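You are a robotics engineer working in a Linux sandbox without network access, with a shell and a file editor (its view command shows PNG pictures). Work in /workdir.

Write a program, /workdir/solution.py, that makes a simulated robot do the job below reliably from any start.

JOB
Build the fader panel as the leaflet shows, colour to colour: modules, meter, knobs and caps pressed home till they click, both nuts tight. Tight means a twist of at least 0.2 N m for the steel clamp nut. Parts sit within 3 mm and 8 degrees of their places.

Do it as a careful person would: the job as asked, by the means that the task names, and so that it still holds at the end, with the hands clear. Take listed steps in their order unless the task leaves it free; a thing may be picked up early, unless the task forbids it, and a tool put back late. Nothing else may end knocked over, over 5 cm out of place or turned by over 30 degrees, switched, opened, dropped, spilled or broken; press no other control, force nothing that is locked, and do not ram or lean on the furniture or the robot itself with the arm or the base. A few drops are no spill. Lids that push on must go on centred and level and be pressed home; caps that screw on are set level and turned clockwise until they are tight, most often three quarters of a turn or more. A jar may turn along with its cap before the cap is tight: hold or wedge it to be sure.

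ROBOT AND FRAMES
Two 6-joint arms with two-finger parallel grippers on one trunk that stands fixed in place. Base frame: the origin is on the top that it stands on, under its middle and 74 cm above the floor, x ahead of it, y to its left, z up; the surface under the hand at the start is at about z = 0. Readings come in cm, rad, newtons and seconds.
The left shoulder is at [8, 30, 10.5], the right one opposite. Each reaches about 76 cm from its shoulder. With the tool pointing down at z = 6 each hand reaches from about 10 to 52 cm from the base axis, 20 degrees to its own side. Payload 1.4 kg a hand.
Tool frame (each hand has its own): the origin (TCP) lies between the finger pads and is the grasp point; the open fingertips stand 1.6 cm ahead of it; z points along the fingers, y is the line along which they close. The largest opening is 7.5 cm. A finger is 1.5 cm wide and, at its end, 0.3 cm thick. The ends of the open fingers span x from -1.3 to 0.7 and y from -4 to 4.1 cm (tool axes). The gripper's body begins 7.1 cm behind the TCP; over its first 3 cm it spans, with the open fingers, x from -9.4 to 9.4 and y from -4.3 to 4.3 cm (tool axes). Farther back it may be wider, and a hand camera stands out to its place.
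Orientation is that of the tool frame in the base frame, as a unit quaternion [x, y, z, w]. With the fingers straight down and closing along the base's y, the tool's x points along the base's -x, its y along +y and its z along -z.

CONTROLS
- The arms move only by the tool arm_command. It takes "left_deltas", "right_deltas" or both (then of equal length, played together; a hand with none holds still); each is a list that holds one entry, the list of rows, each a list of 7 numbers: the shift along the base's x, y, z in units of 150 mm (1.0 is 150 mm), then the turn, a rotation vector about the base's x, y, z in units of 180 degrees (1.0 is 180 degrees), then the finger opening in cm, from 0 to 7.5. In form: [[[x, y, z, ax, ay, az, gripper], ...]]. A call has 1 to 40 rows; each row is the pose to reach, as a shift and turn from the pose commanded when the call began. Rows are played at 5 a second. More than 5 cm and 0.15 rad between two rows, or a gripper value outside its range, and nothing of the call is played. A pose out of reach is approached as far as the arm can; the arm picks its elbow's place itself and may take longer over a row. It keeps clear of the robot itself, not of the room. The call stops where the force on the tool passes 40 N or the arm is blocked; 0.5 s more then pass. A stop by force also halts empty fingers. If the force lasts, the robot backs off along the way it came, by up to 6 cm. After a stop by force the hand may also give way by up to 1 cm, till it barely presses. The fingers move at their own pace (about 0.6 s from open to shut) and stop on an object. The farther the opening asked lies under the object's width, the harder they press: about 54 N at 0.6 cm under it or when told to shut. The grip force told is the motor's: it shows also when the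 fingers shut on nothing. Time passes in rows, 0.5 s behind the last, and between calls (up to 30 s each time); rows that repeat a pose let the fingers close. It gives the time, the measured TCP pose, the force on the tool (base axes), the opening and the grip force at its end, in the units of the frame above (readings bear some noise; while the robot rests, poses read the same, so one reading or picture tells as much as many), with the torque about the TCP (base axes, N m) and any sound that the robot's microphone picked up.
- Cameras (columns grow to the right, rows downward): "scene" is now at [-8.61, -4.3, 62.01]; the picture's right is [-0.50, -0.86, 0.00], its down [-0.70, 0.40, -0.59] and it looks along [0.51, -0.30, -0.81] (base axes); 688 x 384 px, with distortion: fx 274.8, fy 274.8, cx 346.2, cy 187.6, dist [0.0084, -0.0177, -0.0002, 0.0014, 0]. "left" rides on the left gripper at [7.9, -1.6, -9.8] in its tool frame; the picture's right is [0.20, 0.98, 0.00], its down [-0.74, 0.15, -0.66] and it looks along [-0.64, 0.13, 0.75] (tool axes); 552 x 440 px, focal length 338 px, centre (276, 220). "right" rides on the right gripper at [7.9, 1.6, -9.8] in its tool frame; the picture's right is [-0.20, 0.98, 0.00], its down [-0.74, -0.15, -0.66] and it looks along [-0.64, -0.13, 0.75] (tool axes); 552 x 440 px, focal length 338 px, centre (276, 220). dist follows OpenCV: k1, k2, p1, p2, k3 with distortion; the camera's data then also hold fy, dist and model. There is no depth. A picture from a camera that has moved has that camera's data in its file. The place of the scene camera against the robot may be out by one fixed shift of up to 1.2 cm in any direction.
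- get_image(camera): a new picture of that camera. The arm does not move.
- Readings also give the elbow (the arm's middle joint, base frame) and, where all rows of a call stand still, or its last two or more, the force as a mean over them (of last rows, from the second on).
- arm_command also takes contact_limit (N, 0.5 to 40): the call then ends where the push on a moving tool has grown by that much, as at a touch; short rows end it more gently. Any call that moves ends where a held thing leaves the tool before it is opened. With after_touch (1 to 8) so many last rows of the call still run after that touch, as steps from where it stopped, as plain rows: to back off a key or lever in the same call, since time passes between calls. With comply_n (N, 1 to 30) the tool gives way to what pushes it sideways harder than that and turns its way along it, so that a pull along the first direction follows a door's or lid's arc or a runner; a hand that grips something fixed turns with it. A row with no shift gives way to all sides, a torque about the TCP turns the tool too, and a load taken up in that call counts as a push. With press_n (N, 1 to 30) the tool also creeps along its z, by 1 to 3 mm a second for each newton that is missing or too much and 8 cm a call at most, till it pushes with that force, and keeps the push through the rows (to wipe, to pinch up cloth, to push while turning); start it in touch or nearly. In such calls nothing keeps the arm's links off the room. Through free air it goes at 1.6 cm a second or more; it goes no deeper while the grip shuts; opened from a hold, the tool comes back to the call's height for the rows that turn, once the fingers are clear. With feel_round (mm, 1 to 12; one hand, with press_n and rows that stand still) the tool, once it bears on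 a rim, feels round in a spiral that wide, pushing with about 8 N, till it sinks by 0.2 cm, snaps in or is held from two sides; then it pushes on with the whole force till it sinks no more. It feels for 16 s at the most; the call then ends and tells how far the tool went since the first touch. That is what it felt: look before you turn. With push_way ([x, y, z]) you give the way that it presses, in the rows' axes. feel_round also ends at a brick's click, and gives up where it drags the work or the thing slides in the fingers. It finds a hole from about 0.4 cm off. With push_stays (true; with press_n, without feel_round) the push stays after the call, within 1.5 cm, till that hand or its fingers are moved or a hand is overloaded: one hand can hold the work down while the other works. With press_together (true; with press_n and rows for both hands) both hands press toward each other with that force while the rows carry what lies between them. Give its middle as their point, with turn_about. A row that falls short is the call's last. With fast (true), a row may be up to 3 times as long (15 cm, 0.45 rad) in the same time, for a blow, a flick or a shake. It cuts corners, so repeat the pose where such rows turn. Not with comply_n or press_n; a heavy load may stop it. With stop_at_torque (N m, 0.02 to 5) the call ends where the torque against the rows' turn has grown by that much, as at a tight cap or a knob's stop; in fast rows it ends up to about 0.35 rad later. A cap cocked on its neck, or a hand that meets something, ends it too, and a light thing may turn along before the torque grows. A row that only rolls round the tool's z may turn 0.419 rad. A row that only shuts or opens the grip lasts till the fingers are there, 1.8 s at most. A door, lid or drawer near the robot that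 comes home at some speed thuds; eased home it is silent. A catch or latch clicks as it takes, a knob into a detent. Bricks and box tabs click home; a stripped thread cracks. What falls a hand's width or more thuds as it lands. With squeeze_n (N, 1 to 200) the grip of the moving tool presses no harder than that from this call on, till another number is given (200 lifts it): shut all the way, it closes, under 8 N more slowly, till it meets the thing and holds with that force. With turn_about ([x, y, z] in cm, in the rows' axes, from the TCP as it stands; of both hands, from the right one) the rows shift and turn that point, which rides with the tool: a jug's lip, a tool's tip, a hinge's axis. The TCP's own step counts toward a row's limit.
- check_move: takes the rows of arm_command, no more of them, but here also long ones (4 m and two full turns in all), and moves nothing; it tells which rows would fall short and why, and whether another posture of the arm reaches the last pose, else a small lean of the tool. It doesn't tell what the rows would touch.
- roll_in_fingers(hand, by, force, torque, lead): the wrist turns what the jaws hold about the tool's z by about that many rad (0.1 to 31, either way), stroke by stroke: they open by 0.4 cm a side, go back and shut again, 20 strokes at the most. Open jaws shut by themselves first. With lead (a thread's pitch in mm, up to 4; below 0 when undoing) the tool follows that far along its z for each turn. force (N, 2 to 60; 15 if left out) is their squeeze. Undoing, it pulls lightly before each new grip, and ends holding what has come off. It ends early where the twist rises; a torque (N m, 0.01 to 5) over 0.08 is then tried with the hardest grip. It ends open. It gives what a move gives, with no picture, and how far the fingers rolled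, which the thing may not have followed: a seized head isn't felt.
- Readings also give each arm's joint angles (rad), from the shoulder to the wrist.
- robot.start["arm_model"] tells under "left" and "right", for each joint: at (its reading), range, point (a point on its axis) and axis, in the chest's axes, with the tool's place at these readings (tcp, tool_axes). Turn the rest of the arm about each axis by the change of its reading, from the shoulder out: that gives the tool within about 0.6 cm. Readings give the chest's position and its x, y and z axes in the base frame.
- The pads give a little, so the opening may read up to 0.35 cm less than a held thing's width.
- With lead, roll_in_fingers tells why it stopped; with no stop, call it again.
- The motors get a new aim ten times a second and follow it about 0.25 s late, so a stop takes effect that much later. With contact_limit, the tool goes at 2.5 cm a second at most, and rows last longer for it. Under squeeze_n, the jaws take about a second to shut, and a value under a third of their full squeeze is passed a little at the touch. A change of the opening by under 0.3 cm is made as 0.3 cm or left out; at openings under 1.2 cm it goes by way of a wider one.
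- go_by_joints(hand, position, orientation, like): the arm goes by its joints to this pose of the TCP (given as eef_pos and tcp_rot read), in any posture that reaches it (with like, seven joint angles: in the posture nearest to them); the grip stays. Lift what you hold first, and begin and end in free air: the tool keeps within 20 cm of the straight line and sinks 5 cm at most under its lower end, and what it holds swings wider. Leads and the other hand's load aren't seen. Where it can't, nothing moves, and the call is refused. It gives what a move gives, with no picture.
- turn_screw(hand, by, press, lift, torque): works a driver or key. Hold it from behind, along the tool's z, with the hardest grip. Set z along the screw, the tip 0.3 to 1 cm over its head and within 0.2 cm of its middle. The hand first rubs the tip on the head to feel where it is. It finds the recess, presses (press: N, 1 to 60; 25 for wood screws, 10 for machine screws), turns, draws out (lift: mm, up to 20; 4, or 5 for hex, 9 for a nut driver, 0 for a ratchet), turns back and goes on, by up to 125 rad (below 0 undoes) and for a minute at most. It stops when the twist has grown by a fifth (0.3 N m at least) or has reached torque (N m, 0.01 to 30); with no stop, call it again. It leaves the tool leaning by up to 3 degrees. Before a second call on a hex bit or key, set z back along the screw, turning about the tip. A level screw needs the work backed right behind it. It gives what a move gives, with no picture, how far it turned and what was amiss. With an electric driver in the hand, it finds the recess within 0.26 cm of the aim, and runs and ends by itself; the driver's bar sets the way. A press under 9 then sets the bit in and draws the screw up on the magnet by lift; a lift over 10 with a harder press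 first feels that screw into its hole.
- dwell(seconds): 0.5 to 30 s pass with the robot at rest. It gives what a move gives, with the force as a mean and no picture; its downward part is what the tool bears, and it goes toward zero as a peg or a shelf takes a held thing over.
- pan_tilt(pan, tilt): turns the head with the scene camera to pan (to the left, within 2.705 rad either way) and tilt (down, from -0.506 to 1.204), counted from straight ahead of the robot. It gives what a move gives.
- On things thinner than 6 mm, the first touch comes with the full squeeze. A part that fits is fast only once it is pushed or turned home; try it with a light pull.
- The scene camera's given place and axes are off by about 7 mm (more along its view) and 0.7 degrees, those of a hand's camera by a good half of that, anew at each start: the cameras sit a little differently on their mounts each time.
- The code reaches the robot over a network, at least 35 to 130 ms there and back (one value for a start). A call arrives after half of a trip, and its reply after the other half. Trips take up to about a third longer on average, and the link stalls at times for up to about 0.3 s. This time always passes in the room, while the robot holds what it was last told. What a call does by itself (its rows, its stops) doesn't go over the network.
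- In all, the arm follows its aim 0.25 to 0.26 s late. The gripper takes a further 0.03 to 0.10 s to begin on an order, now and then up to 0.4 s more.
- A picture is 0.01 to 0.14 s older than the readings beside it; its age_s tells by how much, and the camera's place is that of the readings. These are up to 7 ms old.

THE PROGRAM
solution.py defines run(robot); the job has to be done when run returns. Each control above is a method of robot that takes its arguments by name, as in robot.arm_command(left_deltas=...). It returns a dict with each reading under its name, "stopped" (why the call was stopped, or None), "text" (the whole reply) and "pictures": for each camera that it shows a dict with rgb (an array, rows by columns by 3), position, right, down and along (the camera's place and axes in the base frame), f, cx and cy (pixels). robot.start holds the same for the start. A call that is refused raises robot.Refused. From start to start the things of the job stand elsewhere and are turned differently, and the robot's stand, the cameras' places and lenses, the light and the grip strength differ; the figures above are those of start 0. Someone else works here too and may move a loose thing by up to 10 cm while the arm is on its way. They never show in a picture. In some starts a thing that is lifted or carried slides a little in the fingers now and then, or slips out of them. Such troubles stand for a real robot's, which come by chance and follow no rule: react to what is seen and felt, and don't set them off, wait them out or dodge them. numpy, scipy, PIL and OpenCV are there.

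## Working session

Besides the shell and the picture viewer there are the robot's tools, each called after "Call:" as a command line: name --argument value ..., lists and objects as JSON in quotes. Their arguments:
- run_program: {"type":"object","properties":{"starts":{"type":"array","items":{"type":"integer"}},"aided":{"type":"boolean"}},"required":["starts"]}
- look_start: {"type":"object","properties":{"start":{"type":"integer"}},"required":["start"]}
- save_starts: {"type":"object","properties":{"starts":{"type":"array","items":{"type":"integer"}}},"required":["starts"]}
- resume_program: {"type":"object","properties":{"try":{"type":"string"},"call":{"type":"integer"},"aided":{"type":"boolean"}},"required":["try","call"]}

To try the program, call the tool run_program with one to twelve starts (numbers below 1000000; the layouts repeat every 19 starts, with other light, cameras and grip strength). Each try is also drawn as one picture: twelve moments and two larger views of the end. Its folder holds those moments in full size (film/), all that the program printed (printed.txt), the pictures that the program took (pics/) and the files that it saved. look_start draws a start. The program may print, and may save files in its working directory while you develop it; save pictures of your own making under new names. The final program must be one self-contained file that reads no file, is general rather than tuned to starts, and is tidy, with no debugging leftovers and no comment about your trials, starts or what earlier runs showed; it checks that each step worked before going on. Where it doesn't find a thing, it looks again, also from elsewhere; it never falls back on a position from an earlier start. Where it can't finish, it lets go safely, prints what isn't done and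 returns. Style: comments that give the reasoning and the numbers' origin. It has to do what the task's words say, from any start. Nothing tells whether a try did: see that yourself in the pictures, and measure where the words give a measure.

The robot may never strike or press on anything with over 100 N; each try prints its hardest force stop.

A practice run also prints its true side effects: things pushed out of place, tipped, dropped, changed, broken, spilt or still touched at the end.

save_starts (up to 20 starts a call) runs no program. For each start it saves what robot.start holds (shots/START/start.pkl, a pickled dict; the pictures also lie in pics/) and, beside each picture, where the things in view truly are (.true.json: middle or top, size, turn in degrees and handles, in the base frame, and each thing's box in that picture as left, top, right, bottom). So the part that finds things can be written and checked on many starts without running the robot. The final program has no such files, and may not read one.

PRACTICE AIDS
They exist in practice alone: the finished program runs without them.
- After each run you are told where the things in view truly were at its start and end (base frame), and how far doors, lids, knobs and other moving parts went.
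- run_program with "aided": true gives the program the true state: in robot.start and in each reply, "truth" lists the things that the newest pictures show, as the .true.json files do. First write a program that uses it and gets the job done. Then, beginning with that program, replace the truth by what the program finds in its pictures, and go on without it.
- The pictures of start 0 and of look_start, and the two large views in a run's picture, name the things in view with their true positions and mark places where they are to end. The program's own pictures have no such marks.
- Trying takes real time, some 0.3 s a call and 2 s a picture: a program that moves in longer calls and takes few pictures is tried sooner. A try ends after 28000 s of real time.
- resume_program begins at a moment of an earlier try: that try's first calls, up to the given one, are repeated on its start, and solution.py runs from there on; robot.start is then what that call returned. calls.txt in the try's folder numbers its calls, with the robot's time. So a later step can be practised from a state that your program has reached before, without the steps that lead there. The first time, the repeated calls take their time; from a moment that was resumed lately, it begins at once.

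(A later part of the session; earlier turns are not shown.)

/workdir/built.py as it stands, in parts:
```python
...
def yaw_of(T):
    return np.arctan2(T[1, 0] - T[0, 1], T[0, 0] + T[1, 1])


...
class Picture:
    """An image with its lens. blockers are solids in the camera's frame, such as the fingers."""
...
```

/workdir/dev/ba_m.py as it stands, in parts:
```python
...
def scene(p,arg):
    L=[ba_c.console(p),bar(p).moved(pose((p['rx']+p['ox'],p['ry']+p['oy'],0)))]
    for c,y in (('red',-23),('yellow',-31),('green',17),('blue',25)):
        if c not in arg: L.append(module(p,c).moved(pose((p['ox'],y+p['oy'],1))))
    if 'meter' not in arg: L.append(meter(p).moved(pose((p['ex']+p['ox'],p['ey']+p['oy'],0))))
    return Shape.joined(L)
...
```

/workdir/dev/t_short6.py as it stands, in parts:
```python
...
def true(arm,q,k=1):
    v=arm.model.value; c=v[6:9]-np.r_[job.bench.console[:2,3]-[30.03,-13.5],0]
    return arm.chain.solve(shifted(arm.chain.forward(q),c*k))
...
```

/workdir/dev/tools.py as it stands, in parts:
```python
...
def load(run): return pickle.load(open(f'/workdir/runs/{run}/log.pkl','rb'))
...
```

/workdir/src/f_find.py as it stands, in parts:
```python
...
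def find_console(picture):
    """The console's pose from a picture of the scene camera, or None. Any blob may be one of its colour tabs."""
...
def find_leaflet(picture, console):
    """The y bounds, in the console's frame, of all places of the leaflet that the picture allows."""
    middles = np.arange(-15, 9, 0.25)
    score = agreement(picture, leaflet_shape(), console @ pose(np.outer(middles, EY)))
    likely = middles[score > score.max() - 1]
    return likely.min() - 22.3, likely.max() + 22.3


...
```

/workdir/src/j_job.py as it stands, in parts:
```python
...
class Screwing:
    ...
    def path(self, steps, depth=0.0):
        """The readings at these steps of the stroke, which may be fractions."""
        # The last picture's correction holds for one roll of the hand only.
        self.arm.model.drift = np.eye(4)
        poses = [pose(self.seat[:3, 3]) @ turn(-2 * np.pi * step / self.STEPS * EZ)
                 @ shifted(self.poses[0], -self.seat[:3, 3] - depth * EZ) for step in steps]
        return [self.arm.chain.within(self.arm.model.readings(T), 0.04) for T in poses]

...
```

```bash
cd /workdir && cat src/g_grasp.py; cat src/e_space.py
```

```text
from f_find import *

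# ---------------------------------------------------------------------------
# Which arm takes a part, how, and where it goes next.
# Costs are in rough units of risk: 1 is a noticeably worse grip or posture.
# ---------------------------------------------------------------------------

PITCHES = np.arange(-36, 37, 6) * DEG  # beyond this the gripper's body comes down on the table
CANTS = np.array([0, 12, -12, 24, -24]) * DEG  # beyond this the upper finger misses even a knob
SKEWS = np.array([0, 14, -14, 28, -28]) * DEG
RELEASE = 0.9  # how much wider than a part the fingers open to let go of it
LOOK = 4.0  # from this far behind the grip, the fingers no longer hide the part


class Move:
    """An arm takes a thing from the tool pose pick, with the fingers that far open.

    It comes from the readings hover along down. held is the thing's pose once the pads have squared it.
    """

    def __init__(self, arm, pick, held, hover, down, width, opening, cost):
        self.arm, self.pick, self.held, self.hover, self.down = arm, pick, held, hover, down
        self.width, self.opening, self.cost, self.direct = width, opening, cost, True


def strain(arm, poses, rise):
    """The cost of coming near the joints' ends at these poses or that far above them; infinite beyond reach."""
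    low, high = (arm.model.rough_readings(T) for T in (poses, shifted(poses, rise * EZ)))
    leeway = np.minimum(arm.chain.leeway(low), arm.chain.leeway(high))
    return np.where(leeway > 0.045, 6 * np.maximum(0.2 - leeway, 0) + 12 * arm.chain.overbend(high), np.inf)


def cheapest(costs, most):
    """The indices of the lowest finite costs, in their order."""
    order = np.argsort(costs, axis=None)[:most]
    return zip(*np.unravel_index(order[np.isfinite(costs.flat[order])], costs.shape))


def fallen(thing, T, level):
    """A part as it comes to lie when it is let go at T: on the face that is lowest."""
    kind, up = thing.kind, T[2, :3]
    R = T[:3, :3] @ rotation(unit(np.cross(np.eye(3)[np.argmax(np.abs(up))] * np.sign(up), up))
                             * np.arccos(min(1.0, np.abs(up).max())))
    T = pose(apply(T, kind.middle) - R @ kind.middle, R)
    return Thing(kind, thing.colour, shifted(T, (level - apply(T, kind.corners)[:, 2].min()) * EZ))


class Picks:
    """The tool poses from which the fingers can take a thing as it lies.

    The hand may pitch about the line along which it closes. With a cant it also leans along
    that line, away from the robot's own body, and tips a small part as it closes. As a last
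    resort it takes a part by an end, or comes skewed about the vertical and turns it with the pads.
    """

    def __init__(self, thing, obstacles, failed=(), cants=(0,), last_resort=False):
        self.thing, self.obstacles = thing, obstacles
        self.failed = [move for move in failed if np.linalg.norm(move.pick[:3, 3] - thing.middle) < 3]
        self.fitting = {}
        self.own = None if thing.kind.small else Obstacles(thing.solids)
        kind, T = thing.kind, thing.pose
        corners = apply(T, kind.corners)
        asides = (0, 0.35, -0.35) + (0.7, -0.7) * last_resort
        skews = SKEWS if last_resort and (kind.turns < 24 or abs(T[2, 2]) < 0.9) else (0,)
        pitch, aside, short = (v.ravel() for v in np.meshgrid(PITCHES, asides, (0, 0.3, 0.7)))
        poses, grabs, costs, self.ways = [np.zeros((0, 4, 4))], [np.zeros((0, 4, 4))], [[]], []
        for (point, axis, width), side, cant, skew in itertools.product(kind.grips, (1, -1), cants, skews):
            middle, y = apply(T, point), side * T[:3, :3] @ axis
            if abs(y[2]) > (0.1 if kind.turns == 24 and axis[2] == 0 else 0.3 if cant else 0.6):
                continue
            # Across its length, a part would jam between the pads by its corners instead of turning.
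            if skew and np.ptp(corners @ unit(np.cross(y, EZ))) < width - 0.15:
                continue
            # The fingertips' lower corner stays 0.25 cm above the thing's underside.
            depth = ((corners - middle) @ unit(y * y[2] - EZ)).max() - 0.25
            depth = min(kind.bite, depth - (width / 2 + 0.7) * abs(np.sin(cant))) - short
            tipping = pose(middle, rotation(skew * EZ) @ rotation(cant * unit(np.cross(y, EZ)))) @ pose(-middle)
            y = tipping[:3, :3] @ y
            down = unit(y * y[2] - EZ)
            z = np.outer(np.cos(pitch), down) + np.outer(np.sin(pitch), np.cross(y, down))
            R = np.stack([np.cross(y, z), np.broadcast_to(y, z.shape), z], axis=-1)
            bite = (depth - np.maximum(*((x - aside) * -np.sin(pitch) for x in (0.73, -0.54)))) / np.cos(pitch)
            held_at = np.c_[aside, 0 * aside, TIP - bite]
            enough = bite > -0.3
            poses.append(pose(middle - (R @ held_at[..., None])[..., 0], R)[enough])
            grabs.append(inverse(tipping @ T) @ poses[-1])  # the tool in the thing's frame
            costs.append((2 * np.abs(aside) + 2 * short + 3 * np.maximum(0.3 - bite, 0) + 3 * abs(y[2])
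                          + 2 * abs(cant) + 3 * abs(skew)
                          + 0.3 * (axis is not kind.grips[0][1] and kind.turns < 4) + 0.3 * abs(point[1]))[enough])
            self.ways += [(down, width, (width + 1.4 * abs(np.sin(skew))) / np.cos(skew))] * enough.sum()
        self.poses, self.grabs, self.costs = (np.concatenate(part) for part in (poses, grabs, costs))

    def turn_to(self, T):
        """0 for the poses that are turned like T, up to 2 for those that are turned right round."""
        return np.abs(3 - np.einsum("nij,ij->n", self.poses[:, :3, :3], T[:3, :3])) / 2

    def cost_for(self, arm):
        cost = self.costs + strain(arm, self.poses, 2.0)
        some = np.isfinite(cost)
        if some.any():
            room = guard_room(arm.chain, arm.model.rough_readings(self.poses[some]), 3.0)
            # The command leads the tool by some millimetres, and the guard is known to a few more.
            cost[some] += np.where(room > 0, 0.4 * np.maximum(2.5 - room, 0) + 5 * np.maximum(1.2 - room, 0), np.inf)
        # A plan should stay the same when it is made anew on the way, but not when it has failed.
        return cost + 0.25 * np.sqrt(self.turn_to(arm.tool)) + sum(
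            1.2 * np.exp(-self.turn_to(move.pick) / 0.08) for move in self.failed if move.arm is arm)

    def fit(self, i):
        """(opening, added cost) with which the fingers get round the thing, or None."""
        if i not in self.fitting:
            T, self.fitting[i] = self.poses[i], None
            for spare, margin, cost in ((1.6, 0.4, 0), (1.1, 0.2, 0.4), (0.7, 0.05, 1.2)):
                opening = min(OPEN, self.ways[i][2] + spare)
                if self.obstacles.admit(T, opening, margin) and (not self.own or self.own.admit(T, opening, 0)):
                    self.fitting[i] = opening, cost
                    break
        return self.fitting[i]

    def move(self, arm, i, cost):
        """The move for one of the poses, if the arm gets there."""
        T, (down, width, _), fit = self.poses[i], self.ways[i], self.fit(i)
        q = fit and arm.reaches(T, 0.03)
        if q is None or self.obstacles.room(arm, q, fit[0]) <= 0:
            return None
        options = []
        # Near the robot's own body there is more room along the fingers than straight above.
        for way in (down, T[:3, 2]):
            hover = arm.reaches(shifted(T, -LOOK * way), 0.03)
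            if hover is None or arm.chain.overbend(hover) > 0:
                hover = raised(arm, q, LOOK, -way)
            options.append((min(self.obstacles.room(arm, hover, fit[0]), 1.5), hover, way))
        room, hover, down = max(options, key=lambda option: option[0])
        if room < 0.3 or hover is q:
            return None
        return Move(arm, T, T @ inverse(self.grabs[i]), hover, down, width, fit[0], cost + fit[1] + 1.5 - room)


class Planner:
    def __init__(self, bench, arms):
        self.bench, self.arms, self.failed = bench, arms, []

    def obstacles(self, but=None):
        return Obstacles(self.bench.room + self.bench.blocks + self.bench.solids(but))

    @staticmethod
    def home_costs(arm, kind, grabs, home):
        """For each grab (the tool in the part's frame) and each of the part's like turns: tool pose and cost."""
        places = home @ kind.spins @ grabs[:, None]
        lean = np.arccos(np.clip(-grabs[:, 2, 2], -1, 1))
        cost = np.where(lean < 27 * DEG, (lean / (14 * DEG)) ** 2, np.inf)
        cost = np.repeat(cost[:, None], kind.turns, axis=1)
        some = np.isfinite(cost[:, 0])
        cost[some] += strain(arm, places[some], kind.brim - kind.seat + 0.6)
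        return places, cost

    def way_home(self, arm, home):
        """The pose at home in which the held thing is best put in, or None."""
        thing = arm.load.thing
        places, costs = self.home_costs(arm, thing.kind, inverse(arm.load.hold)[None], home)
        obstacles = self.obstacles()
        for _, k in cheapest(costs, 24):
            if obstacles.admit(shifted(places[0, k], 0.15 * EZ), arm.opening + RELEASE, 0.1):
                return home @ thing.kind.spins[k]
        return None

    def direct(self, picks, home):
        """The best move that takes a thing straight home, or None."""
        kind, best = picks.thing.kind, None
        for arm in self.arms:
            first = picks.cost_for(arm)
            some = np.flatnonzero(np.isfinite(first))
            places, costs = self.home_costs(arm, kind, picks.grabs[some], home)
            costs += first[some, None]
            for i, in cheapest(costs.min(axis=1), 200):
                if best and costs[i].min() >= best.cost:
                    break
                width = picks.ways[some[i]][1]
                cost = picks.fit(some[i]) and next((costs[i, k] for k, in cheapest(costs[i], 8)
                                                    if picks.obstacles.admit(places[i, k], width + RELEASE, 0.15)), None)
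                move = cost is not None and picks.move(arm, some[i], cost)
                if move and (not best or move.cost < best.cost):
                    best = move
        return best

    @staticmethod
    def set_down_costs(kind, grabs):
        """For each grab and each pitch of the tool: the cost of letting go of the part like that."""
        ups = np.array([tool_pose(np.zeros(3), 0, pitch)[2, :3] for pitch in PITCHES])
        tilt = np.arccos(np.clip(grabs[:, 2, :3] @ ups.T, -1, 1))
        # Up to 33 degrees a part falls upright; with more it is only a step on the way.
        askew = np.abs(tilt - np.pi / 2 * np.rint(tilt / (np.pi / 2)))
        return (np.where(askew < 33 * DEG, (askew / (18 * DEG)) ** 2, np.inf) + (PITCHES / (30 * DEG)) ** 2
                + 8 * np.rint(tilt / (np.pi / 2)))

    def spots(self, thing, home, obstacles):
        """Free places on board and table, and the cost of each: they should be handy for the arm nearest home."""
        points = apply(self.bench.console, self.bench.GRID[self.bench.GRID[:, 0] > -22])
        points[:, 2] = self.bench.ground(points)
        level = np.ptp(self.bench.ground(points[:, None] + 2.5 * self.bench.AROUND), axis=1) == 0
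        room = np.min([solid.clearance(points + 0.4 * EZ) for solid in obstacles.solids[2:]], axis=0)
        radius = min((np.linalg.norm((points - arm.chain.foot)[:, :2], axis=1) for arm in self.arms),
                     key=lambda r: r[np.argmin(np.linalg.norm(points - home[:3, 3], axis=1))])
        cost = (0.1 * np.maximum(np.abs(radius - 31) - 5, 0) + 0.4 * np.maximum(6 - room, 0)
                + 0.01 * np.linalg.norm(points - thing.middle, axis=1))
        free = level & (room > 3.5)
        return points[free], cost[free]

    def set_down(self, arm, thing, grab, width, home):
        """(cost, tool pose) for laying a held thing down where it can be taken better; None if there is no place."""
        kind, obstacles = thing.kind, self.obstacles(thing)
        spots, spot_costs = self.spots(thing, home, obstacles)
        pitch_costs = self.set_down_costs(kind, grab[None])[0]
        tools, costs, (hand, pad) = [], [], hand_points(round(width + RELEASE, 1))
        for j, in cheapest(pitch_costs, 3):
            R = turned(tool_pose(np.zeros(3), 0, PITCHES[j])[:3, :3], 18)
            middle = R @ apply(inverse(grab), kind.middle)
            # If the fingertips stick out below the part, it has to drop the rest of the way.
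            underside = (apply(inverse(grab), kind.corners) @ R[0, 2]).min()
            drop = np.clip(underside - (hand @ R[0, 2] - pad).min() + 0.1, 0, 0.8)
            middle[:, 2] = underside - drop
            tools.append(pose(spots[:, None] - middle, R))
            costs.append(pitch_costs[j] + 5 * drop + spot_costs[:, None] + strain(arm, tools[-1], 2.0)
                         + np.where(guard_room(arm.chain, arm.model.rough_readings(tools[-1]).reshape(-1, 6), 4.0) > 3,
                                    0, np.inf).reshape(len(spots), -1))
        if not costs:
            return None
        # A little chance keeps the candidates from being all alike.
        tools, costs = np.array(tools), np.array(costs)
        others, found, trials = Obstacles(obstacles.solids[2:]), [], 0
        for index in cheapest(costs + np.random.default_rng(0).random(costs.shape), 1500):
            T = tools[index] @ inverse(grab)
            points = apply(T, kind.points)
            if (np.ptp(self.bench.ground(points)) > 0 or others.clearance(points) < 1.2
                    or not obstacles.admit(shifted(tools[index], 0.1 * EZ), width + RELEASE, 0.5)):
                continue
            lying = fallen(thing, T, spots[index[1], 2])
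            onward = self.direct(Picks(lying, obstacles), home) if lying.upright else None
            found.append((costs[index] + (onward.cost if onward else 8 + spot_costs[index[1]]), tools[index]))
            trials += 4 if onward or not lying.upright else 1
            if trials >= 24:
                break
        return min(found, key=lambda f: f[0], default=None)

    def plan(self, thing, home):
        """The best move with a thing, or None."""
        body = [np.zeros(3)] + [arm.chain.foot for arm in self.arms]
        cramped = thing.kind.small and np.linalg.norm((body - thing.middle)[:, :2], axis=1).min() < 13
        picks = functools.partial(Picks, thing, self.obstacles(thing), self.failed)
        best = self.choose(picks(CANTS if cramped else (0,)), home)
        if thing.kind.small and (best is None or best.cost > 15):
            best = self.choose(picks(CANTS, last_resort=True), home) or best
        return best

    def choose(self, picks, home):
        """The best of the picks: straight home, or else to a place from where the thing gets there."""
        thing = picks.thing
        best = self.direct(picks, home)
        for arm in self.arms:
            later = self.set_down_costs(thing.kind, picks.grabs).min(axis=1, initial=np.inf)
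            first, tried = picks.cost_for(arm) + 3.5, []  # a second handling has its own risk
            for i, in cheapest(first + later, 2500):
                if len(tried) == 3 or best and first[i] + later[i] >= best.cost:
                    break
                if any(np.abs(picks.poses[i, :3, :3] - R).max() < 0.08 for R in tried):
                    continue
                move = picks.move(arm, i, first[i])
                if move:
                    tried.append(move.pick[:3, :3])
                    rest = self.set_down(arm, thing, picks.grabs[i], move.width, home)
                    move.cost, move.direct = move.cost + (rest[0] if rest else np.inf), False
                    if rest and (not best or move.cost < best.cost):
                        best = move
        return best
from d_arm import *

# ---------------------------------------------------------------------------
# What is in the hand's way, and ways round it.
# ---------------------------------------------------------------------------

BOARD = (-11.6, 20.4, -43.2, 37.2)  # the parts board: x and y bounds in the console's frame


def post_solid(x, y, radius, z0, z1):
    angle = np.arange(8) * np.pi / 4
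    return Solid([(x + 1.04 * radius * np.cos(a), y + 1.04 * radius * np.sin(a), z) for a in angle for z in (z0, z1)])


def room_solids(console, leaflet, base=np.eye(4)):
    """Table, board, leaflet, walls and cloth as the scene camera shows them round the console,
    the last three with a centimetre to spare; then the robot's own mast and feet.
    leaflet holds the y bounds of that, in the console's frame."""
    lean = 28 * np.tan(20 * DEG)
    room = [box_solid((BOARD[0], BOARD[2], -5), (BOARD[1], BOARD[3], MAT)),
            Solid([(x, y, z) for y in leaflet for x, z in ((22.0, 0), (40, 0), (22.0 + lean, 28), (40, 28))]),
            box_solid((42, -100, 0), (60, 100, 90)), box_solid((-60, 65, 0), (60, 90, 90)),
            box_solid((-12, -80, 0), (14, -49, 7))]
    robot = [post_solid(0, 0, radius, 0, top) for radius, top in ((5.5, 6), (3.8, 11), (2.8, 70))]
    for y in (30, -30):
        robot += [box_solid((2.5, y - 10.2, 0), (9.8, y + 10.2, 0.5)), post_solid(6.2, y, 3.8, 0, 13)]
    table = box_solid((-100, -150, -9), (150, 150, 0))
    return [table] + [s.moved(console) for s in room] + [s.moved(base) for s in robot]


@functools.lru_cache(maxsize=32)
def hand_points(opening):
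    """Points on the hand (tool frame), and how much room to leave round each."""
    fingers = []
    for z in (TIP, 1.0, 0.5, 0.0, -0.7, -1.4, -2.5, -3.7, -5.0, -6.5):
        far = np.interp(z, (-6.5, -5.0, -3.7, TIP), (-9.2, -8.2, -5.3, -0.54))
        thick = np.interp(z, (-5.1, -1.4, TIP), (2.4, 0.74, 0.28))
        for share in np.linspace(0, 1, min(6, int((0.73 - far) / 0.7) + 2)):
            x, out = 0.73 + share * (far - 0.73), thick + share * (0.28 - thick)
            fingers += [(x, side * (opening / 2 + y), z) for side in (1, -1) for y in (0, out)]
    # The body's size is given for its first 3 cm; the wrist behind it is off the tool's axis.
    body = [(x, y, -7.1) for x in np.linspace(-9.4, 9.4, 9) for y in np.linspace(-4.3, 4.3, 5)]
    body += [(x, y, -11.5) for x in np.linspace(-9.4, 9.4, 5) for y in (-4.3, 0, 4.3)]
    body += [(x, y, z) for x in (-8.4, -4.4, -0.4) for y in (-4, 0, 4) for z in (-16, -21)]
    return np.array(fingers + body), np.r_[np.zeros(len(fingers)), np.full(len(body), 0.3)]


# The robot keeps a hand off its own body, going by its readings. These spheres on the right hand
# (x, y, z, radius) and the capsules in guard_room match check_move's answers to about 0.5 cm.
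FINGER_SPHERES = np.array([(0.3, 0.4, 2.6, 0), (-1.6, 0.5, 0.6, 0.8), (0.4, 0.3, 0.1, 1.2), (0.1, 1.1, -3.9, 1.7),
                           (-0.1, 1.9, -6.4, 1.7), (-2.7, 0.3, -1.7, 1.6), (-4.1, 0.5, -3.6, 2.0),
                           (-3.5, 2.6, -6.9, 1.1), (-6.9, 0.5, -6.3, 3.0)])  # y counts from the pad
HAND_SPHERES = np.array([(-11.2, 6.6, -10, 1.5), (-11.2, -6.6, -10, 1.5), (-0.3, 4, -8.1, 1.2), (-0.3, -4, -8.1, 1.2),
                         (-11.1, 1.8, -11.5, 1.7), (8.2, 2.1, -8, 1.6), (10.5, 1.4, -8.9, 0.2), (8.4, 1.8, -11.1, 2.3),
                         (3.9, 0.9, -13.2, 2.9), (-6, 0.6, -10.4, 4.2)])


def guard_room(chain, q, opening):
    """How far the hand is from where that guard stops it, at these readings or at each of many."""
    T, axes, (foot, shoulder, elbow, *_) = chain.frames(np.nan_to_num(q))
    finger = FINGER_SPHERES + (0, opening / 2, 0, 0)
    spheres = np.r_[finger, finger * (1, -1, 1, 1), HAND_SPHERES * (1, -np.sign(chain.foot[1]), 1, 1)]
    centres = np.moveaxis(spheres[:, :3] @ np.swapaxes(T[..., :3, :3], -1, -2) + T[..., None, :3, 3], -2, 0)
    foot, outward, up = foot * (1, 1, 0), unit((shoulder - foot) * (1, 1, 0)), unit(elbow - shoulder)
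    other = chain.foot * (1, -1, 0)
    # (one end, the way to the other, radius): the mast and its drum; both feet; the other arm,
    # which is parked upright; this arm's shoulder and upper arm
    capsules = [(np.zeros(3), 70 * EZ, 0.3), (np.zeros(3), 4 * EZ, 4.6),
                *((at + (1.5, -8.3, z), 16.6 * EY, 1.7) for at in (foot, other) for z in (0.5, 2, 3.5, 5)),
                (other + 10.6 * EZ, 25 * EZ, 3.0),
                (foot + 10.6 * EZ - outward, 3 * outward, 4.1),
                (shoulder + 1.8 * up - 2.6 * np.cross(np.cross(EZ, outward), up), 24 * up, 4.8)]
    room = np.inf
    for end, along, radius in capsules:
        share = np.clip(((centres - end) * along).sum(-1) / (along * along).sum(-1), 0, 1)
        distance = np.linalg.norm(centres - end - share[..., None] * along, axis=-1)
        room = np.minimum(room, (distance.T - spheres[:, 3]).min(axis=-1) - radius)
    return room


class Obstacles:
    """Solids gathered for quick tests of many points."""

    def __init__(self, solids):
        self.solids = list(solids)
        self.low = np.array([s.corners.min(axis=0) for s in self.solids])
        self.high = np.array([s.corners.max(axis=0) for s in self.solids])

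    def clearance(self, points, pad=0.0, most=3.0):
        """The least distance of the points from the solids, or most if it is more than that."""
        near = ((self.low < points.max(axis=0) + most) & (self.high > points.min(axis=0) - most)).all(axis=1)
        solids = [s for s, is_near in zip(self.solids, near) if is_near]
        if not solids:
            return most
        planes = np.concatenate([s.planes for s in solids])
        first = np.cumsum([0] + [len(s.planes) for s in solids[:-1]])
        distance = np.maximum.reduceat(planes[:, :3] @ points.T + planes[:, 3:], first)
        return min(most, float((distance - pad).min()))

    def room(self, arm, q, opening, load=np.zeros((0, 3))):
        """The clearance of hand, load (points in the tool's frame), elbow and forearm at these readings."""
        points, pad = hand_points(round(opening, 1))
        joints = apply(arm.model.base, arm.chain.frames(q)[2][2:4])
        forearm = joints[0] + np.linspace(0, 1, 4)[:, None] * (joints[1] - joints[0])
        return min(self.clearance(apply(arm.model.tool(q), np.r_[points, load]), np.r_[pad, np.zeros(len(load))]),
                   self.clearance(forearm, 4.5, 8.0), guard_room(arm.chain, q, opening))

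    def admit(self, T, opening, margin):
        """Whether the hand fits in at T, also if it is off sideways by margin."""
        points, pad = hand_points(round(opening, 1))
        points = apply(T, points) + margin * np.array([EX, EY, -EX, -EY])[:, None]
        return self.clearance(points.reshape(-1, 3), np.tile(pad, 4), 0.5) > 0.1


def arm_solids(arm):
    """An arm as boxes, for the other one to keep away from and to know what it hides."""
    joints = arm.chain.frames(arm.q)[2]
    cube = np.array(list(itertools.product((-4, 4), repeat=3)))
    ends = [joints[1], joints[2], joints[3], apply(arm.tool, (-4.4, 0, -14))]
    links = [Solid(np.r_[a + cube, b + cube]) for a, b in zip(ends, ends[1:])]
    return links + [Solid(apply(arm.tool, hand_points(round(arm.opening, 1))[0])[::3])]


def raised(arm, q, height, way=EZ):
    """Readings with the TCP moved that far up, or along another way. The fingers lean outward
    as far as is needed to keep the wrist off its end and the elbow from stretching."""
    T = shifted(arm.model.tool(q), height * way)
    outward = unit((T[:3, 3] - arm.chain.foot) * (1, 1, 0))
    poses = pose(T[:3, 3], rotation(np.outer(np.arange(0, 50, 0.5) * DEG, np.cross(outward, EZ))) @ T[:3, :3])
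    readings = np.nan_to_num(arm.model.rough_readings(poses))
    good = ((readings[:, 3] < arm.chain.range[3, 1] - 0.05) & (readings[:, 2] > min(q[2] - 0.02, 0.5))
            & (arm.chain.overbend(readings) < arm.chain.overbend(q) + 0.01) & (np.abs(readings - q).max(axis=1) < 0.7))
    return arm.chain.within(arm.model.readings(poses[np.argmax(good)]), 0.04) if good.any() else q


SLANTS = EZ + rotation(np.outer(np.arange(8) * np.pi / 4, EZ))[:, 0]


def way_out(arm, q, room):
    """Readings that lead up from q in steps of 2 cm, at a slant where that gives more room."""
    path = [q]
    for _ in range(6):
        def merit(step):
            return -np.inf if step is path[-1] else min(room(step), 2.5)

        step = raised(arm, path[-1], 2)
        if merit(step) < 2.2:
            slanted = max((raised(arm, path[-1], 2, way) for way in SLANTS), key=merit)
            step = slanted if merit(slanted) > merit(step) + 0.3 else step
        path.append(step)
    return path


def plan_way(arm, goal, opening, solids, shunned, least=0):
    """Three paths of readings that lead to the goal (readings): up, across by the joints, and down.

    The fingers end with that opening. The way across also keeps out of the shunned solids.
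    Up and down are at least that many steps long. None if no free way is found.
    """
    near, everything = Obstacles(solids), Obstacles(solids + shunned)
    load = arm.load.points if arm.load else np.zeros((0, 3))

    def room(q):
        return everything.room(arm, q, max(arm.opening, opening), load)

    def free(a, b, margin):
        n = int(np.abs(b - a) @ (45, 35, 30, 22, 22, 14) / 2.5) + 1
        order = np.argsort(np.abs(np.arange(n + 1) - n / 2))
        return all(room(a + (b - a) * k / n) >= margin for k in order)

    rise = way_out(arm, arm.here, lambda q: near.room(arm, q, arm.opening, load))
    fall = way_out(arm, goal, lambda q: near.room(arm, q, arm.opening if arm.load else opening, load))
    rooms, random = [[room(q) for q in path] for path in (rise, fall)], np.random.default_rng(least)
    for margin in (2.0, 1.0, 0.3):
        for up, down in sorted(itertools.product(range(least, 7), repeat=2), key=sum):
            if min(rooms[0][up], rooms[1][down]) < margin:
                continue
            start, end = rise[up], fall[down]
            vias = [arm.chain.within((start + end) / 2 + random.normal(size=6) * (0.3, 0.3, 0.3, 0.2, 0.2, 0.6), 0.05)
                    for _ in range(30 if min(up, down) >= 3 and abs(up - down) in (0, 3) else 0)]
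            across = [end] if free(start, end, margin) else next(
                ([via, via, end] for via in vias if free(start, via, margin) and free(via, end, margin)), None)
            if across:
                return rise[1:up + 1], across, fall[:down][::-1]
    return None


DOWN = np.diag([-1.0, 1.0, -1.0])  # the tool's axes with the fingers down and the camera looking along +x


def tool_pose(position, yaw=0.0, tilt=0.0):
    """Fingers down, the camera looking towards yaw; a tilt swings the fingertips that way."""
    return pose(position, rotation(yaw * EZ) @ rotation(-tilt * EY) @ DOWN)


def turned(R, count):
    """A rotation, turned about the vertical in count equal steps."""
    return rotation(np.outer(np.arange(count) * 2 * np.pi / count, EZ)) @ R
```

```bash
cd /workdir/dev && sed -i 's/^from f_find import \*/from f_find import *\nimport time/' t_console.py && cat > t_console.py <<'EOF'
import sys,glob,pickle,json,time; sys.path[:0]=['/workdir/dev','/workdir/src']
from f_find import *
np.set_printoptions(precision=2,suppress=True)
for d in sorted(glob.glob('/workdir/shots/*'),key=lambda d:int(d.split('/')[-1])):
    s=pickle.load(open(d+'/start.pkl','rb')); t=json.load(open(glob.glob(d+'/pics/*scene.true.json')[0]))
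    t=t if isinstance(t,list) else t['things']
    c=[x for x in t if 'bar' in x['name']][0]['centre']
    t0=time.time(); p=Picture(s['pictures']['scene']); W=find_console(p)
    print(d[14:],c,None if W is None else (W[:2,3]-(c[0]-16.5,c[1]),round(yaw_of(W)/DEG,2)),None if W is None else np.round(find_leaflet(p,W),1),round(time.time()-t0,1))
EOF
python t_console.py
```

```text
/0 [46.5, -13.5, 2.3] (array([-1.11, -1.41]), np.float64(-0.3)) [-25.6  19.6] 0.4
/1 [46.5, -13.5, 2.3] (array([-0.67,  0.99]), np.float64(-0.37)) [-26.  19.] 0.3
/2 [46.5, -13.5, 2.3] (array([-0.24, -0.9 ]), np.float64(-0.41)) [-25.6  19.6] 0.3
/3 [46.5, -23.5, 2.3] (array([-0.75, -0.43]), np.float64(-0.56)) [-25.8  19.6] 0.3
/4 [46.5, -8.5, 2.3] (array([-1.16, -0.64]), np.float64(0.24)) [-26.  19.] 0.3
/5 [46.5, -3.5, 2.3] (array([-0.79, -0.47]), np.float64(-0.58)) [-30.6  14.8] 0.3
/6 [46.5, -13.5, 2.3] (array([ 0.57, -1.03]), np.float64(0.43)) [-25.8  19.3] 0.3
/7 [46.5, -13.5, 2.3] (array([ 0.2 , -0.22]), np.float64(-0.03)) [-25.6  19.6] 0.3
/8 [46.5, -3.5, 2.3] (array([ 0.56, -0.96]), np.float64(0.24)) [-25.6  19.6] 0.3
/9 [46.5, -13.5, 2.3] (array([-0.53, -0.8 ]), np.float64(0.23)) [-25.6  19.6] 0.4
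/10 [41.5, -8.5, 2.3] (array([-0.71, -0.14]), np.float64(1.15)) [-27.  18.] 0.3
/11 [46.5, 6.5, 2.3] (array([-0.38, -0.86]), np.float64(0.06)) [-25.6  19.3] 0.3
/12 [46.5, -23.5, 2.3] (array([-0.28, -0.95]), np.float64(-0.5)) [-24.6  20.6] 0.3
/13 [46.5, -13.5, 2.3] (array([-1.75,  1.21]), np.float64(0.28)) [-25.8  19.8] 0.3
/14 [46.5, -13.5, 2.3] (array([0.69, 0.59]), np.float64(0.07)) [-25.6  19.6] 0.3
/15 [46.5, -13.5, 2.3] (array([ 1.45, -0.69]), np.float64(-0.48)) [-25.3  19.6] 0.3
/16 [46.5, -13.5, 2.3] (array([-0.67, -0.31]), np.float64(0.09)) [-25.6  19.8] 0.3
/17 [46.5, -8.5, 2.3] (array([-0.39, -0.02]), np.float64(-0.07)) [-26.3  18.8] 0.3
/18 [46.5, -13.5, 2.3] (array([0.07, 0.32]), np.float64(0.37)) [-25.8  19.3] 0.3
```

```bash
cd /workdir/dev && python t_replay.py 042_start19 195 330 module blue 2>&1 | tail -20
```

```text
250 0.1s [34.2 -2.1  4.4] tilt  67 yaw   90 d0.14 sure v1*34 leads 7
255 0.1s [34.2 -2.1  4.4] tilt  67 yaw   90 d0.14 sure v1 leads 7
264 0.2s [33.4 -1.8  4.3] tilt  67 yaw   89 d0.28 sure v1*36 leads 9
269 1.3s [33.4 -1.8  4.3] tilt  67 yaw   89 d0.28 sure v1 leads 10
272 0.2s [33.2 -1.9  4.3] tilt  67 yaw   90 d0.17 sure v1*36 leads 11
275 0.2s [33.3 -1.9  4.2] tilt  66 yaw   90 d0.19 sure v1*27 leads 11
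278 1.7s [33.3 -1.9  4.2] tilt  66 yaw   90 d0.19 sure v1 leads 11
284 0.4s [33.2 -1.9  4.3] tilt  67 yaw   90 d0.08 sure v1*26 leads 11
287 0.4s [33.2 -1.9  4.3] tilt  67 yaw   90 d0.08 sure v1 leads 11
296 0.2s [33.2 -1.8  4.4] tilt  66 yaw   89 d0.36 sure v1*16 leads 11
301 0.1s [33.2 -1.8  4.4] tilt  66 yaw   89 d0.36 sure v1 leads 12
304 0.1s [33.3 -1.8  4.2] tilt  65 yaw   90 d0.25 sure v1*32 leads 12
307 0.3s [33.2 -1.9  4.2] tilt  66 yaw   90 d0.26 sure v1*35 leads 12
310 0.2s [33.2 -1.9  4.2] tilt  66 yaw   90 d0.26 sure v1 leads 12
316 0.1s [33.2 -1.9  4.4] tilt  66 yaw   90 d0.10 sure v1*18 leads 12
319 0.1s [33.2 -1.9  4.4] tilt  66 yaw   90 d0.12 sure v1*21 leads 12
322 0.1s [33.2 -1.9  4.4] tilt  66 yaw   90 d0.19 sure v1*16 leads 12
325 0.1s [33.3 -1.8  4.3] tilt  64 yaw   90 d0.34 sure v1*16 leads 12
328 0.1s [33.2 -1.9  4.4] tilt  64 yaw   90 d0.26 sure v1*19 leads 12
leads [[37, -1], [27, -1]]
```

```bash
cd /workdir/dev && cat t_stuck2.py; ls ../runs/042_start19/snap_* | head -8; grep -n "TROUBLE\|=====\|plan\|lay down" ../runs/042_start19/dev.txt | head -40
```

```text
import sys; sys.path[:0]=['/workdir/dev','/workdir/src']
from drive import *
import base
run,n,colour,kind=sys.argv[1:5]
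job=load_snap(f'/workdir/runs/{run}/snap_{n}.pkl')

kind=KINDS[kind]; colour=None if colour=='None' else colour
part=[p for st in STEPS for p in st if p[0] is kind and p[1]==colour][0]
home=job.bench.console@flat_pose(part[2],part[3],kind.seat)
thing=[t for t in job.bench.all_of(kind,colour) if not t.seated][0]
t=time.time(); move=job.planner.plan(thing,home); print("plan",time.time()-t)
arm=move.arm; obs=job.obstacles(arm)
q0=move.hover; print(move.down, move.opening, np.degrees(np.arcsin(move.pick[2,:2])), guard_room(arm.chain,arm.model.readings(move.pick),move.opening))
print(arm.hand,move.cost,move.direct,move.pick[:3,3],'q',q0,'from',arm.here)
def parts(q,opening):
    points,pad=hand_points(round(opening,1)); read,_,joints=arm.chain.frames(q)
    joints=apply(arm.model.base,joints[2:4]); forearm=joints[0]+np.linspace(0,1,4)[:,None]*(joints[1]-joints[0])
    P=apply(arm.model.tool(q),points)
    per=[(round(float((s.clearance(P)-pad).min()),2),i) for i,s in enumerate(obs.solids)]
    return sorted(per)[:3], round(obs.clearance(forearm,4.5,8.0),2), round(float(guard_room(arm.chain,q,opening)),2)
for h in (0,):
    q=raised(arm,q0,h) if h else q0
    print(h,q,arm.model.tool(q)[:3,3],arm.model.tool(q)[:3,2],parts(q,move.opening))
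print([ (a.hand,a.parked,a.q) for a in job.arms])
t=time.time(); legs=plan_way(arm,q0,move.opening,*job.surroundings(arm)); print('plan_way',time.time()-t)
for leg in legs or []:
    print('leg')
    for q in leg: print('  ',q,arm.model.tool(q)[:3,3],parts(q,move.opening))
../runs/042_start19/snap_1008.pkl
../runs/042_start19/snap_102.pkl
../runs/042_start19/snap_1055.pkl
../runs/042_start19/snap_1191.pkl
../runs/042_start19/snap_141.pkl
../runs/042_start19/snap_179.pkl
../runs/042_start19/snap_1855.pkl
../runs/042_start19/snap_803.pkl
39:102 179s ===== red module cpu 21
40:102 179s  plan red module [ 28.5  -38.51   3.05] 0 0.19 True ('right', True, 0.3, 0, 4.15)
42:105 186s  plan red module [ 28.52 -38.41   3.15] 0 0.09 True ('right', True, 0.0, 0, 4.15)
62:141 218s ===== yellow module cpu 23
63:141 218s  plan yellow module [ 28.53 -46.43   3.18] 0 0.3 True ('right', True, 0.0, 0, 4.15)
65:144 226s  plan yellow module [ 28.54 -46.55   3.15] 0 0.13 True ('right', True, 0.0, 0, 4.15)
86:179 257s ===== blue module cpu 24
87:179 257s  plan blue module [28.45  9.62  3.05] 0 0.09 True ('right', True, 0.8, 12, 4.15)
89:182 262s  plan blue module [28.46  9.65  3.17] 0 0.06 True ('right', True, 0.9, 12, 4.15)
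95:191 275s TROUBLE the blue module has left the fingers
140:313 535s TROUBLE the blue module is nowhere to be seen
203:467 874s TROUBLE the blue module is nowhere to be seen
273:640 1245s TROUBLE the blue module is nowhere to be seen
337:803 1576s TROUBLE the blue module is nowhere to be seen
338:803 1576s ===== green module cpu 217
339:803 1576s  plan green module [28.49  1.88  3.05] 0 0.22 True ('right', True, 0.1, 0, 4.15)
341:809 1588s  plan green module [28.49  1.93  3.13] 0 0.11 True ('right', True, 0.0, 0, 4.15)
343:819 1599s TROUBLE the fingers didn't get the green module as planned
346:822 1605s  plan green module [28.55  1.95  3.08] 0 0.15 True ('right', True, 0.5, 0, 3.52)
348:825 1612s  plan green module [28.5   2.2   3.04] 0 0.18 True ('right', True, 0.3, 0, 3.52)
369:859 1643s ===== blue module cpu 222
382:876 1682s  plan blue module [33.33 -2.15  3.23] 1 0.29 True ('right', True, 0.7, 0, 3.52)
384:879 1691s  plan blue module [33.34 -2.1   3.12] 1 0.23 True ('right', True, 0.3, 0, 3.52)
421:934 1734s ===== None meter cpu 232
422:934 1734s  plan meter [ 31.52 -55.26   2.74] 0 0.29 True ('right', True, 0.3, 0, 6.76)
424:937 1741s  plan meter [ 30.92 -55.36   3.05] 0 0.22 True ('right', True, 0.0, 0, 6.76)
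443:968 1771s ===== None clamp bar cpu 234
444:968 1771s  plan clamp bar [ 45.48 -15.4    2.24] 0 0.06 True ('right', True, 0.6, 0, 3.6)
446:971 1778s  plan clamp bar [ 45.48 -15.36   2.23] 0 0.02 True ('right', True, 0.3, 0, 3.6)
468:1008 1808s ===== None nut cpu 236
479:1027 1852s  plan nut [ 41.26 -40.31   1.69] 0 0.39 True ('right', True, 0.0, 0, 4.12)
481:1030 1857s  plan nut [ 41.4  -40.31   1.68] 0 0.33 True ('right', True, 0.0, 0, 4.12)
496:1055 1882s ===== screw cpu 240
568:1191 2050s ===== None nut cpu 243
619:1327 2312s TROUBLE the nut is nowhere to be seen
622:1330 2318s  plan nut [48.16 22.78  1.35] 33 0.4 True ('left', False, 4.1, 18, 4.12)
657:1425 2518s  plan nut [48.21 22.67  0.85] 23 0.32 True ('left', False, 5.3, 24, 3.2199999999999998)
659:1428 2530s  plan nut [48.18 22.79  0.94] 23 0.53 True ('left', False, 5.1, 24, 3.2199999999999998)
662:1439 2545s TROUBLE the fingers didn't get the nut as planned
711:1585 2810s TROUBLE the nut is nowhere to be seen
```

```bash
cd /workdir/dev && cat ../src/c_models.py | sed -n 1,260p
```

```text
from b_vision import *

# ---------------------------------------------------------------------------
# The things of the job. Sizes are triangulated from hand camera pictures.
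# Each frame has its origin in the middle of the thing's underside, z up.
# ---------------------------------------------------------------------------

COLOURS = ("red", "yellow", "blue", "green")  # the bays, from left (+y) to right
MAT = 1.0  # top of the parts board over the table
DECK = 4.37  # top of the console over the table
BAY_FLOOR = 1.95
MODULE_SEAT = 2.055  # a module hangs by its face plate, just clear of the floor
BAY_Y = {colour: (1.5 - i) * 4.2 for i, colour in enumerate(COLOURS)}
PLATE = 2.68  # top of a module's face plate
POST_X = {"knob": 5.3, "fader cap": -2.59, "keycap": -6.72}
STUD_X, STUD_Y, STUD_TOP = 8.3, 9.7, 7.12
METER_X, METER_Y = -2.0, -13.3


def console_shape():
    """Origin on the table under the middle of the four bays; the studs are towards +x."""
    s = Shape(0.5)
    s.box(-10.19, 10.19, -17.19, 11.19, MAT, DECK)
    s.solids = [box_solid((x0, -17.19, MAT), (x1, 11.19, DECK)) for x0, x1 in ((-10.19, -7.57), (7.57, 10.19))]
    walls = [11.19]
    for colour, y in BAY_Y.items():
        s.pocket(-7.57, 7.57, y - 1.87, y + 1.87, DECK)
        s.patch(-1.02, 5.02, y - 0.42, y + 0.42, BAY_FLOOR, "yellow", weight=0.5)
        s.patch(-9.97, -8.85, y - 1.71, y + 1.71, DECK, colour)
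        walls += [y + 1.87, y - 1.87]
    walls.append(-17.19)
    s.solids += [box_solid((-10.19, a, MAT), (10.19, b, DECK)) for a, b in zip(walls[1::2], walls[::2])]
    s.pocket(METER_X - 3.37, METER_X + 3.37, METER_Y - 2.37, METER_Y + 2.37, DECK)
    for side in (1, -1):
        s.shaft(STUD_X, side * STUD_Y, DECK, STUD_TOP - 0.2, 0.295, weight=0.5)
    return s


def leaflet_shape():
    """The side edges of the leaflet, which is 42 cm wide and leans back by 25 degrees behind the board."""
    s, R = Shape(0.7), rotation(25 * DEG * EY)
    for side in (1, -1):
        foot = np.array([22.5, side * 21, 0])
        s.line(foot + 1.5 * R[:, 2], foot + 27 * R[:, 2], -R[:, 0], side * EY)
    return s


def module_shape(colour):
    s = Shape(0.4)
    s.box(-8.58, 8.58, -2.035, 2.035, PLATE - 0.31, PLATE, colour="light", edges="tb")
    s.box(-7.45, 7.45, -1.78, 1.78, 0, PLATE - 0.31, edges="sb", weight=0.5)
    s.box(0.65, 2.56, -1.27, 1.27, PLATE, 4.11, colour=colour)
    x = POST_X["fader cap"]
    s.patch(x - 2.57, x + 2.57, -0.16, 0.16, PLATE, "dark")
    s.step = 0.25
    s.box(x - 0.7, x + 0.7, -0.405, 0.405, PLATE, 2.73, colour="dark", edges="tb")
    s.box(x - 0.375, x + 0.375, -0.145, 0.145, 2.73, 3.57, edges="t", weight=0.3)
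    x = POST_X["keycap"]
    s.box(x - 0.712, x + 0.712, -0.712, 0.712, PLATE, 2.73, colour="dark", edges="tb")
    s.box(x - 0.241, x + 0.241, -0.241, 0.241, 2.73, 3.425, colour=colour, edges="ts")
    x = POST_X["knob"]
    s.ring(x, 0, 2.87, 0.56, weight=0.5)
    s.shaft(x, 0, 2.87, 3.7, 0.295, weight=0.3)
    return s


def meter_shape(colour=None):
    s = Shape(0.4)
    s.box(-3.6, 3.6, -2.58, 2.58, 1.91, 3.49, round_by=0.19)
    s.box(-3.26, 3.26, -2.26, 2.26, 0, 1.91, edges="sb")
    s.patch(-0.9, 2.89, -2.207, 2.207, 3.49, "light")
    s.step = 0.2
    s.disc(-2.1, 0, 3.49, 0.36, "light")
    return s


def bar_shape(colour=None):
    s = Shape(0.5)
    s.box(-1.0, 1.0, -10.79, 10.79, 0, 0.88)
    s.step = 0.2
    for side in (1, -1):
        s.disc(0, side * STUD_Y, 0.88, 0.34, "dark")
    return s


def gripper_solids(opening):
    """What the hand camera sees of fingers and gripper, in the tool's frame."""
    tip = [(0.78, -0.08, 1.45), (0.78, 0.3, 1.45), (-0.55, -0.08, 1.4), (-0.55, 0.3, 1.4)]
    knee = [(0.78, 0.76, -1.38), (0.78, 0.05, -1.38), (-2.9, 0.05, -1.38), (-1, 0.76, -1.38)]
    base = [(0.78, 2.45, -5), (0.78, 2.45, -7), (0.78, 0.25, -7), (-7, 0.25, -6), (-7, 0.25, -7), (-3, 2.45, -7)]
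    solids = [box_solid((-5, -7, -9), (0.85, 7, -6.4))]
    for side in (1, -1):
        solids += [Solid((np.array(part) + (0, opening / 2, 0)) * (1, side, 1)) for part in (tip + knee, knee + base)]
    return solids


def finger_shape(hand, opening):
    """The edges of the fingers that the hand camera sees clearly; it sits off to one side."""
    s = Shape(0.25)
    near = 1 if hand == "right" else -1
    for side in (1, -1):
        out = side * EY

        def edge(a, b, face1, face2):
            a, b = ((np.array(p) + (0, opening / 2, 0)) * (1, side, 1) for p in (a, b))
            s.line(a, b, unit(face1), unit(face2))

        edge((0.73, 0.277, 1.4), (0.73, 0.735, -1.38), EX, out + 0.2 * EZ - 0.4 * EX)
        edge((0.73, 0.735, -1.38), (0.73, 2.3, -5.09), EX, out + 0.5 * EZ - 0.4 * EX)
        if side != near or opening > 4:
            edge((-0.54, -0.056, 1.4), (-5.2, 0.23, -4), -out, EZ - EX)
            edge((0.73, -0.056, 1.4), (-0.54, -0.056, 1.4), -out, EZ)
        elif opening < 2.2:
            edge((0.73, -0.056, 1.4), (0.73, 0.28, -5.2), EX, -out)
    return s


def knob_shape(colour):
    s = Shape(0.2)
    s.shaft(0, 0, 0.88, 1.55, 0.793, colour)
    s.shaft(0, 0, 0.02, 0.88, 0.79)
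    s.ring(0, 0, 1.55, 0.793, outline=colour)
    s.ring(0, 0, 0.02, 0.79, up=-EZ)
    s.disc(0, 0, 0, 0.31, None, up=-EZ, weight=0.2)
    point, along, out = s.round_points(0, 0, 0.88, 0.793)
    s.add(point, along, out, out, EZ, crease=colour, weight=3)
    return s


def fader_shape(colour):
    s = Shape(0.2)
    s.box(-1.191, 1.191, -0.684, 0.684, 0.01, 1.28, colour=colour)
    s.patch(-0.1, 0.1, -0.656, 0.656, 1.32, "light")
    return s


def key_shape(colour):
    s = Shape(0.2)
    s.box(-0.931, 0.931, -0.931, 0.931, 0.02, 1.065, colour=colour)
    s.patch(-0.559, 0.559, -0.559, 0.559, 1.115, "light")
    return s


def nut_shape(colour=None):
    """A knurled head on a collar. Its faces mirror the room, but the chamfer is lighter than both."""
    s = Shape(0.22)
    s.shaft(0, 0, 0.36, 1.146, 1.27, weight=0.5)
    s.shaft(0, 0, 0, 0.36, 0.75, weight=0.3)
    s.solids.append(Solid(s.solids[0].corners * (0.95, 0.95, 1) + 0.154 * EZ))
    for face, rim, up in ((1.3, 1.146, EZ), (0.36, 0.45, -EZ)):
        s.ring(0, 0, face, 1.22, up, weight=2, crease="dark", side=up)
        point, along, out = s.round_points(0, 0, rim, 1.255)
        s.add(point, along, out, out, -up, crease="dark", weight=2, side=up)
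        # Seen from the other side, this end lies in the nut's shadow.
        s.ring(0, 0, face, 1.255, up, weight=0.5, side=-up)
    s.ring(0, 0, 0, 0.75, -EZ, weight=0.5, side=EZ)
    s.ring(0, 0, 0, 0.72, -EZ, weight=1.5, side=-EZ)
    s.disc(0, 0, 1.3, 0.318, None)
    s.disc(0, 0, 0, 0.318, None, up=-EZ)
    return s


def nut_outline():
    """What shows of a nut however it lies and whatever it mirrors: the knurls' stripes, its rims and its hole."""
    s = Shape(0.3)
    for z in (0.65, 1.0):
        point, along, out = s.round_points(0, 0, z, 1.26)
        s.add(point, EZ, out, out, along, weight=1.5)
    s.ring(0, 0, 1.27, 1.25, weight=1.5)
    s.ring(0, 0, 0.38, 1.25, -EZ, weight=1.5)
    s.ring(0, 0, 0, 0.74, -EZ, weight=0.8, side=-EZ)
    s.disc(0, 0, 1.3, 0.318, None)
    s.disc(0, 0, 0, 0.318, None, up=-EZ)
    return s


class Kind:
    """A sort of part.

    mark    its point that is easy to spot in a picture
    turns   in how many ways, round its z, it is the same; round ones get 24
    rests   its other ways of lying on a level, as turns from upright
    grips   (middle, closing direction, width) for the fingers
    bite    how far past that middle the fingertips may go
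    seat    its height over the table when it is home
    brim    the height at which it meets its recess or post
    foot    half the length and width of what has to fit there
    play    how far off that may be set down
    """

    def __init__(self, name, shape_of, mark, turns, rests, grips, bite, seat, brim, foot, play):
        self.name, self.mark, self.turns = name, np.array(mark, float), turns
        self.shapes = {colour: shape_of(colour) for colour in COLOURS + (None,)}
        self.corners = np.concatenate([s.corners for s in self.shapes[None].solids])
        self.middle = (self.corners.min(axis=0) + self.corners.max(axis=0)) / 2
        self.small = bool(np.ptp(self.corners, axis=0).max() < 3)
        self.limit = 0.55 if self.small else 0.4  # of the doubt with which it is still taken for found
        self.rests = [np.eye(3)] + [rotation(v) for v in rests]
        self.grips = [(np.array(p, float), axis, width) for p, axis, width in grips]
        self.bite, self.seat, self.brim, self.play = bite, seat, brim, play
        self.feet = np.array([(x, y, 0) for x in (foot[0], -foot[0]) for y in (foot[1], -foot[1])], float)
        # Points all over it, for tests of clearance.
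        points = np.r_[self.corners, self.shapes[None].point]
        self.points = points[np.unique(np.rint(points / 0.9), axis=0, return_index=True)[1]]
        self.spins = np.array([turn(2 * np.pi * k / turns * EZ) for k in range(turns)])

    def plain(self, T):
        """Of the like poses of a round part, the one with y level."""
        if self.turns < 24:
            return T
        z = T[:3, 2]
        y = unit(np.cross(EZ, z) if abs(z[2]) < 0.99 else np.cross(z, EX))
        R = np.c_[np.cross(y, z), y, z]
        return pose(apply(T, self.middle) - R @ self.middle, R)


def round_grips(z, width):
    return [((0, 0, z), rotation(k * np.pi / 12 * EZ) @ EY, width) for k in range(12)]


SIDE_X, SIDE_Y, OVER = np.pi / 2 * EX, np.pi / 2 * EY, np.pi * EY
PANEL = MODULE_SEAT + PLATE
MODULE = Kind("module", module_shape, (1.6, 0, 3.7), 1, [1.47 * EX, -1.47 * EX],
              [((1.6, 0, 3.45), EY, 2.55), ((1.6, 0, 3.45), EX, 1.92)],
              0.5, MODULE_SEAT, DECK, (7.45, 1.78), 0.1)
METER = Kind("meter", meter_shape, (1.0, 0, 3.49), 1, [], [((0, 0, 2.7), EY, 5.16)],
             0.5, 2.52, DECK, (3.26, 2.26), 0.1)
BAR = Kind("clamp bar", bar_shape, (0, STUD_Y, 0.88), 2, [],
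           [((0, y, 0.44), EX, 2.0) for y in (0, 1.5, -1.5)], 0.25, PANEL, STUD_TOP, (0, STUD_Y), 0.07)
NUT = Kind("nut", nut_shape, (0, 0, 1.3), 24, [SIDE_Y, OVER],
           round_grips(0.8, 2.52) + [((0, 0, 0.65), EZ, 1.3)], 0.9, PANEL + 0.88, STUD_TOP, (0, 0), 0.07)
KNOB = Kind("knob", knob_shape, (0, 0, 1.22), 24, [SIDE_Y, OVER],
            round_grips(0.83, 1.6) + [((0, 0, 0.83), EZ, 1.66)], 0.9, 4.98, 5.82, (0, 0), 0.06)
FADER = Kind("fader cap", fader_shape, (0, 0, 0.65), 2, [SIDE_X, SIDE_Y, OVER],
             [((0, 0, 0.65), axis, width) for axis, width in ((EY, 1.4), (EX, 2.4), (EZ, 1.3))],
             0.9, 4.92, 5.65, (0.6, 0.3), 0.08)
KEY = Kind("keycap", key_shape, (0, 0, 0.55), 4, [SIDE_Y, OVER],
           [((0, 0, 0.55), axis, width) for axis, width in ((EY, 1.9), (EX, 1.9), (EZ, 1.1))],
           0.9, 4.94, 5.5, (0.4, 0.4), 0.055)
CAPS = (KNOB, FADER, KEY)
NUT_OVER = pose(1.66 * EZ, rotation(OVER))  # turns a nut over and leaves its head where it is
CONSOLE = console_shape()

# (kind, colour, x, y in the console's frame), step by step as the leaflet shows them.
STEPS = [[(MODULE, colour, 0, y) for colour, y in BAY_Y.items()],
         [(METER, None, METER_X, METER_Y)],
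         [(BAR, None, STUD_X, 0)],
         [(NUT, None, STUD_X, y) for y in (STUD_Y, -STUD_Y)],
         *([(kind, colour, POST_X[kind.name], y) for colour, y in BAY_Y.items()] for kind in CAPS)]
```

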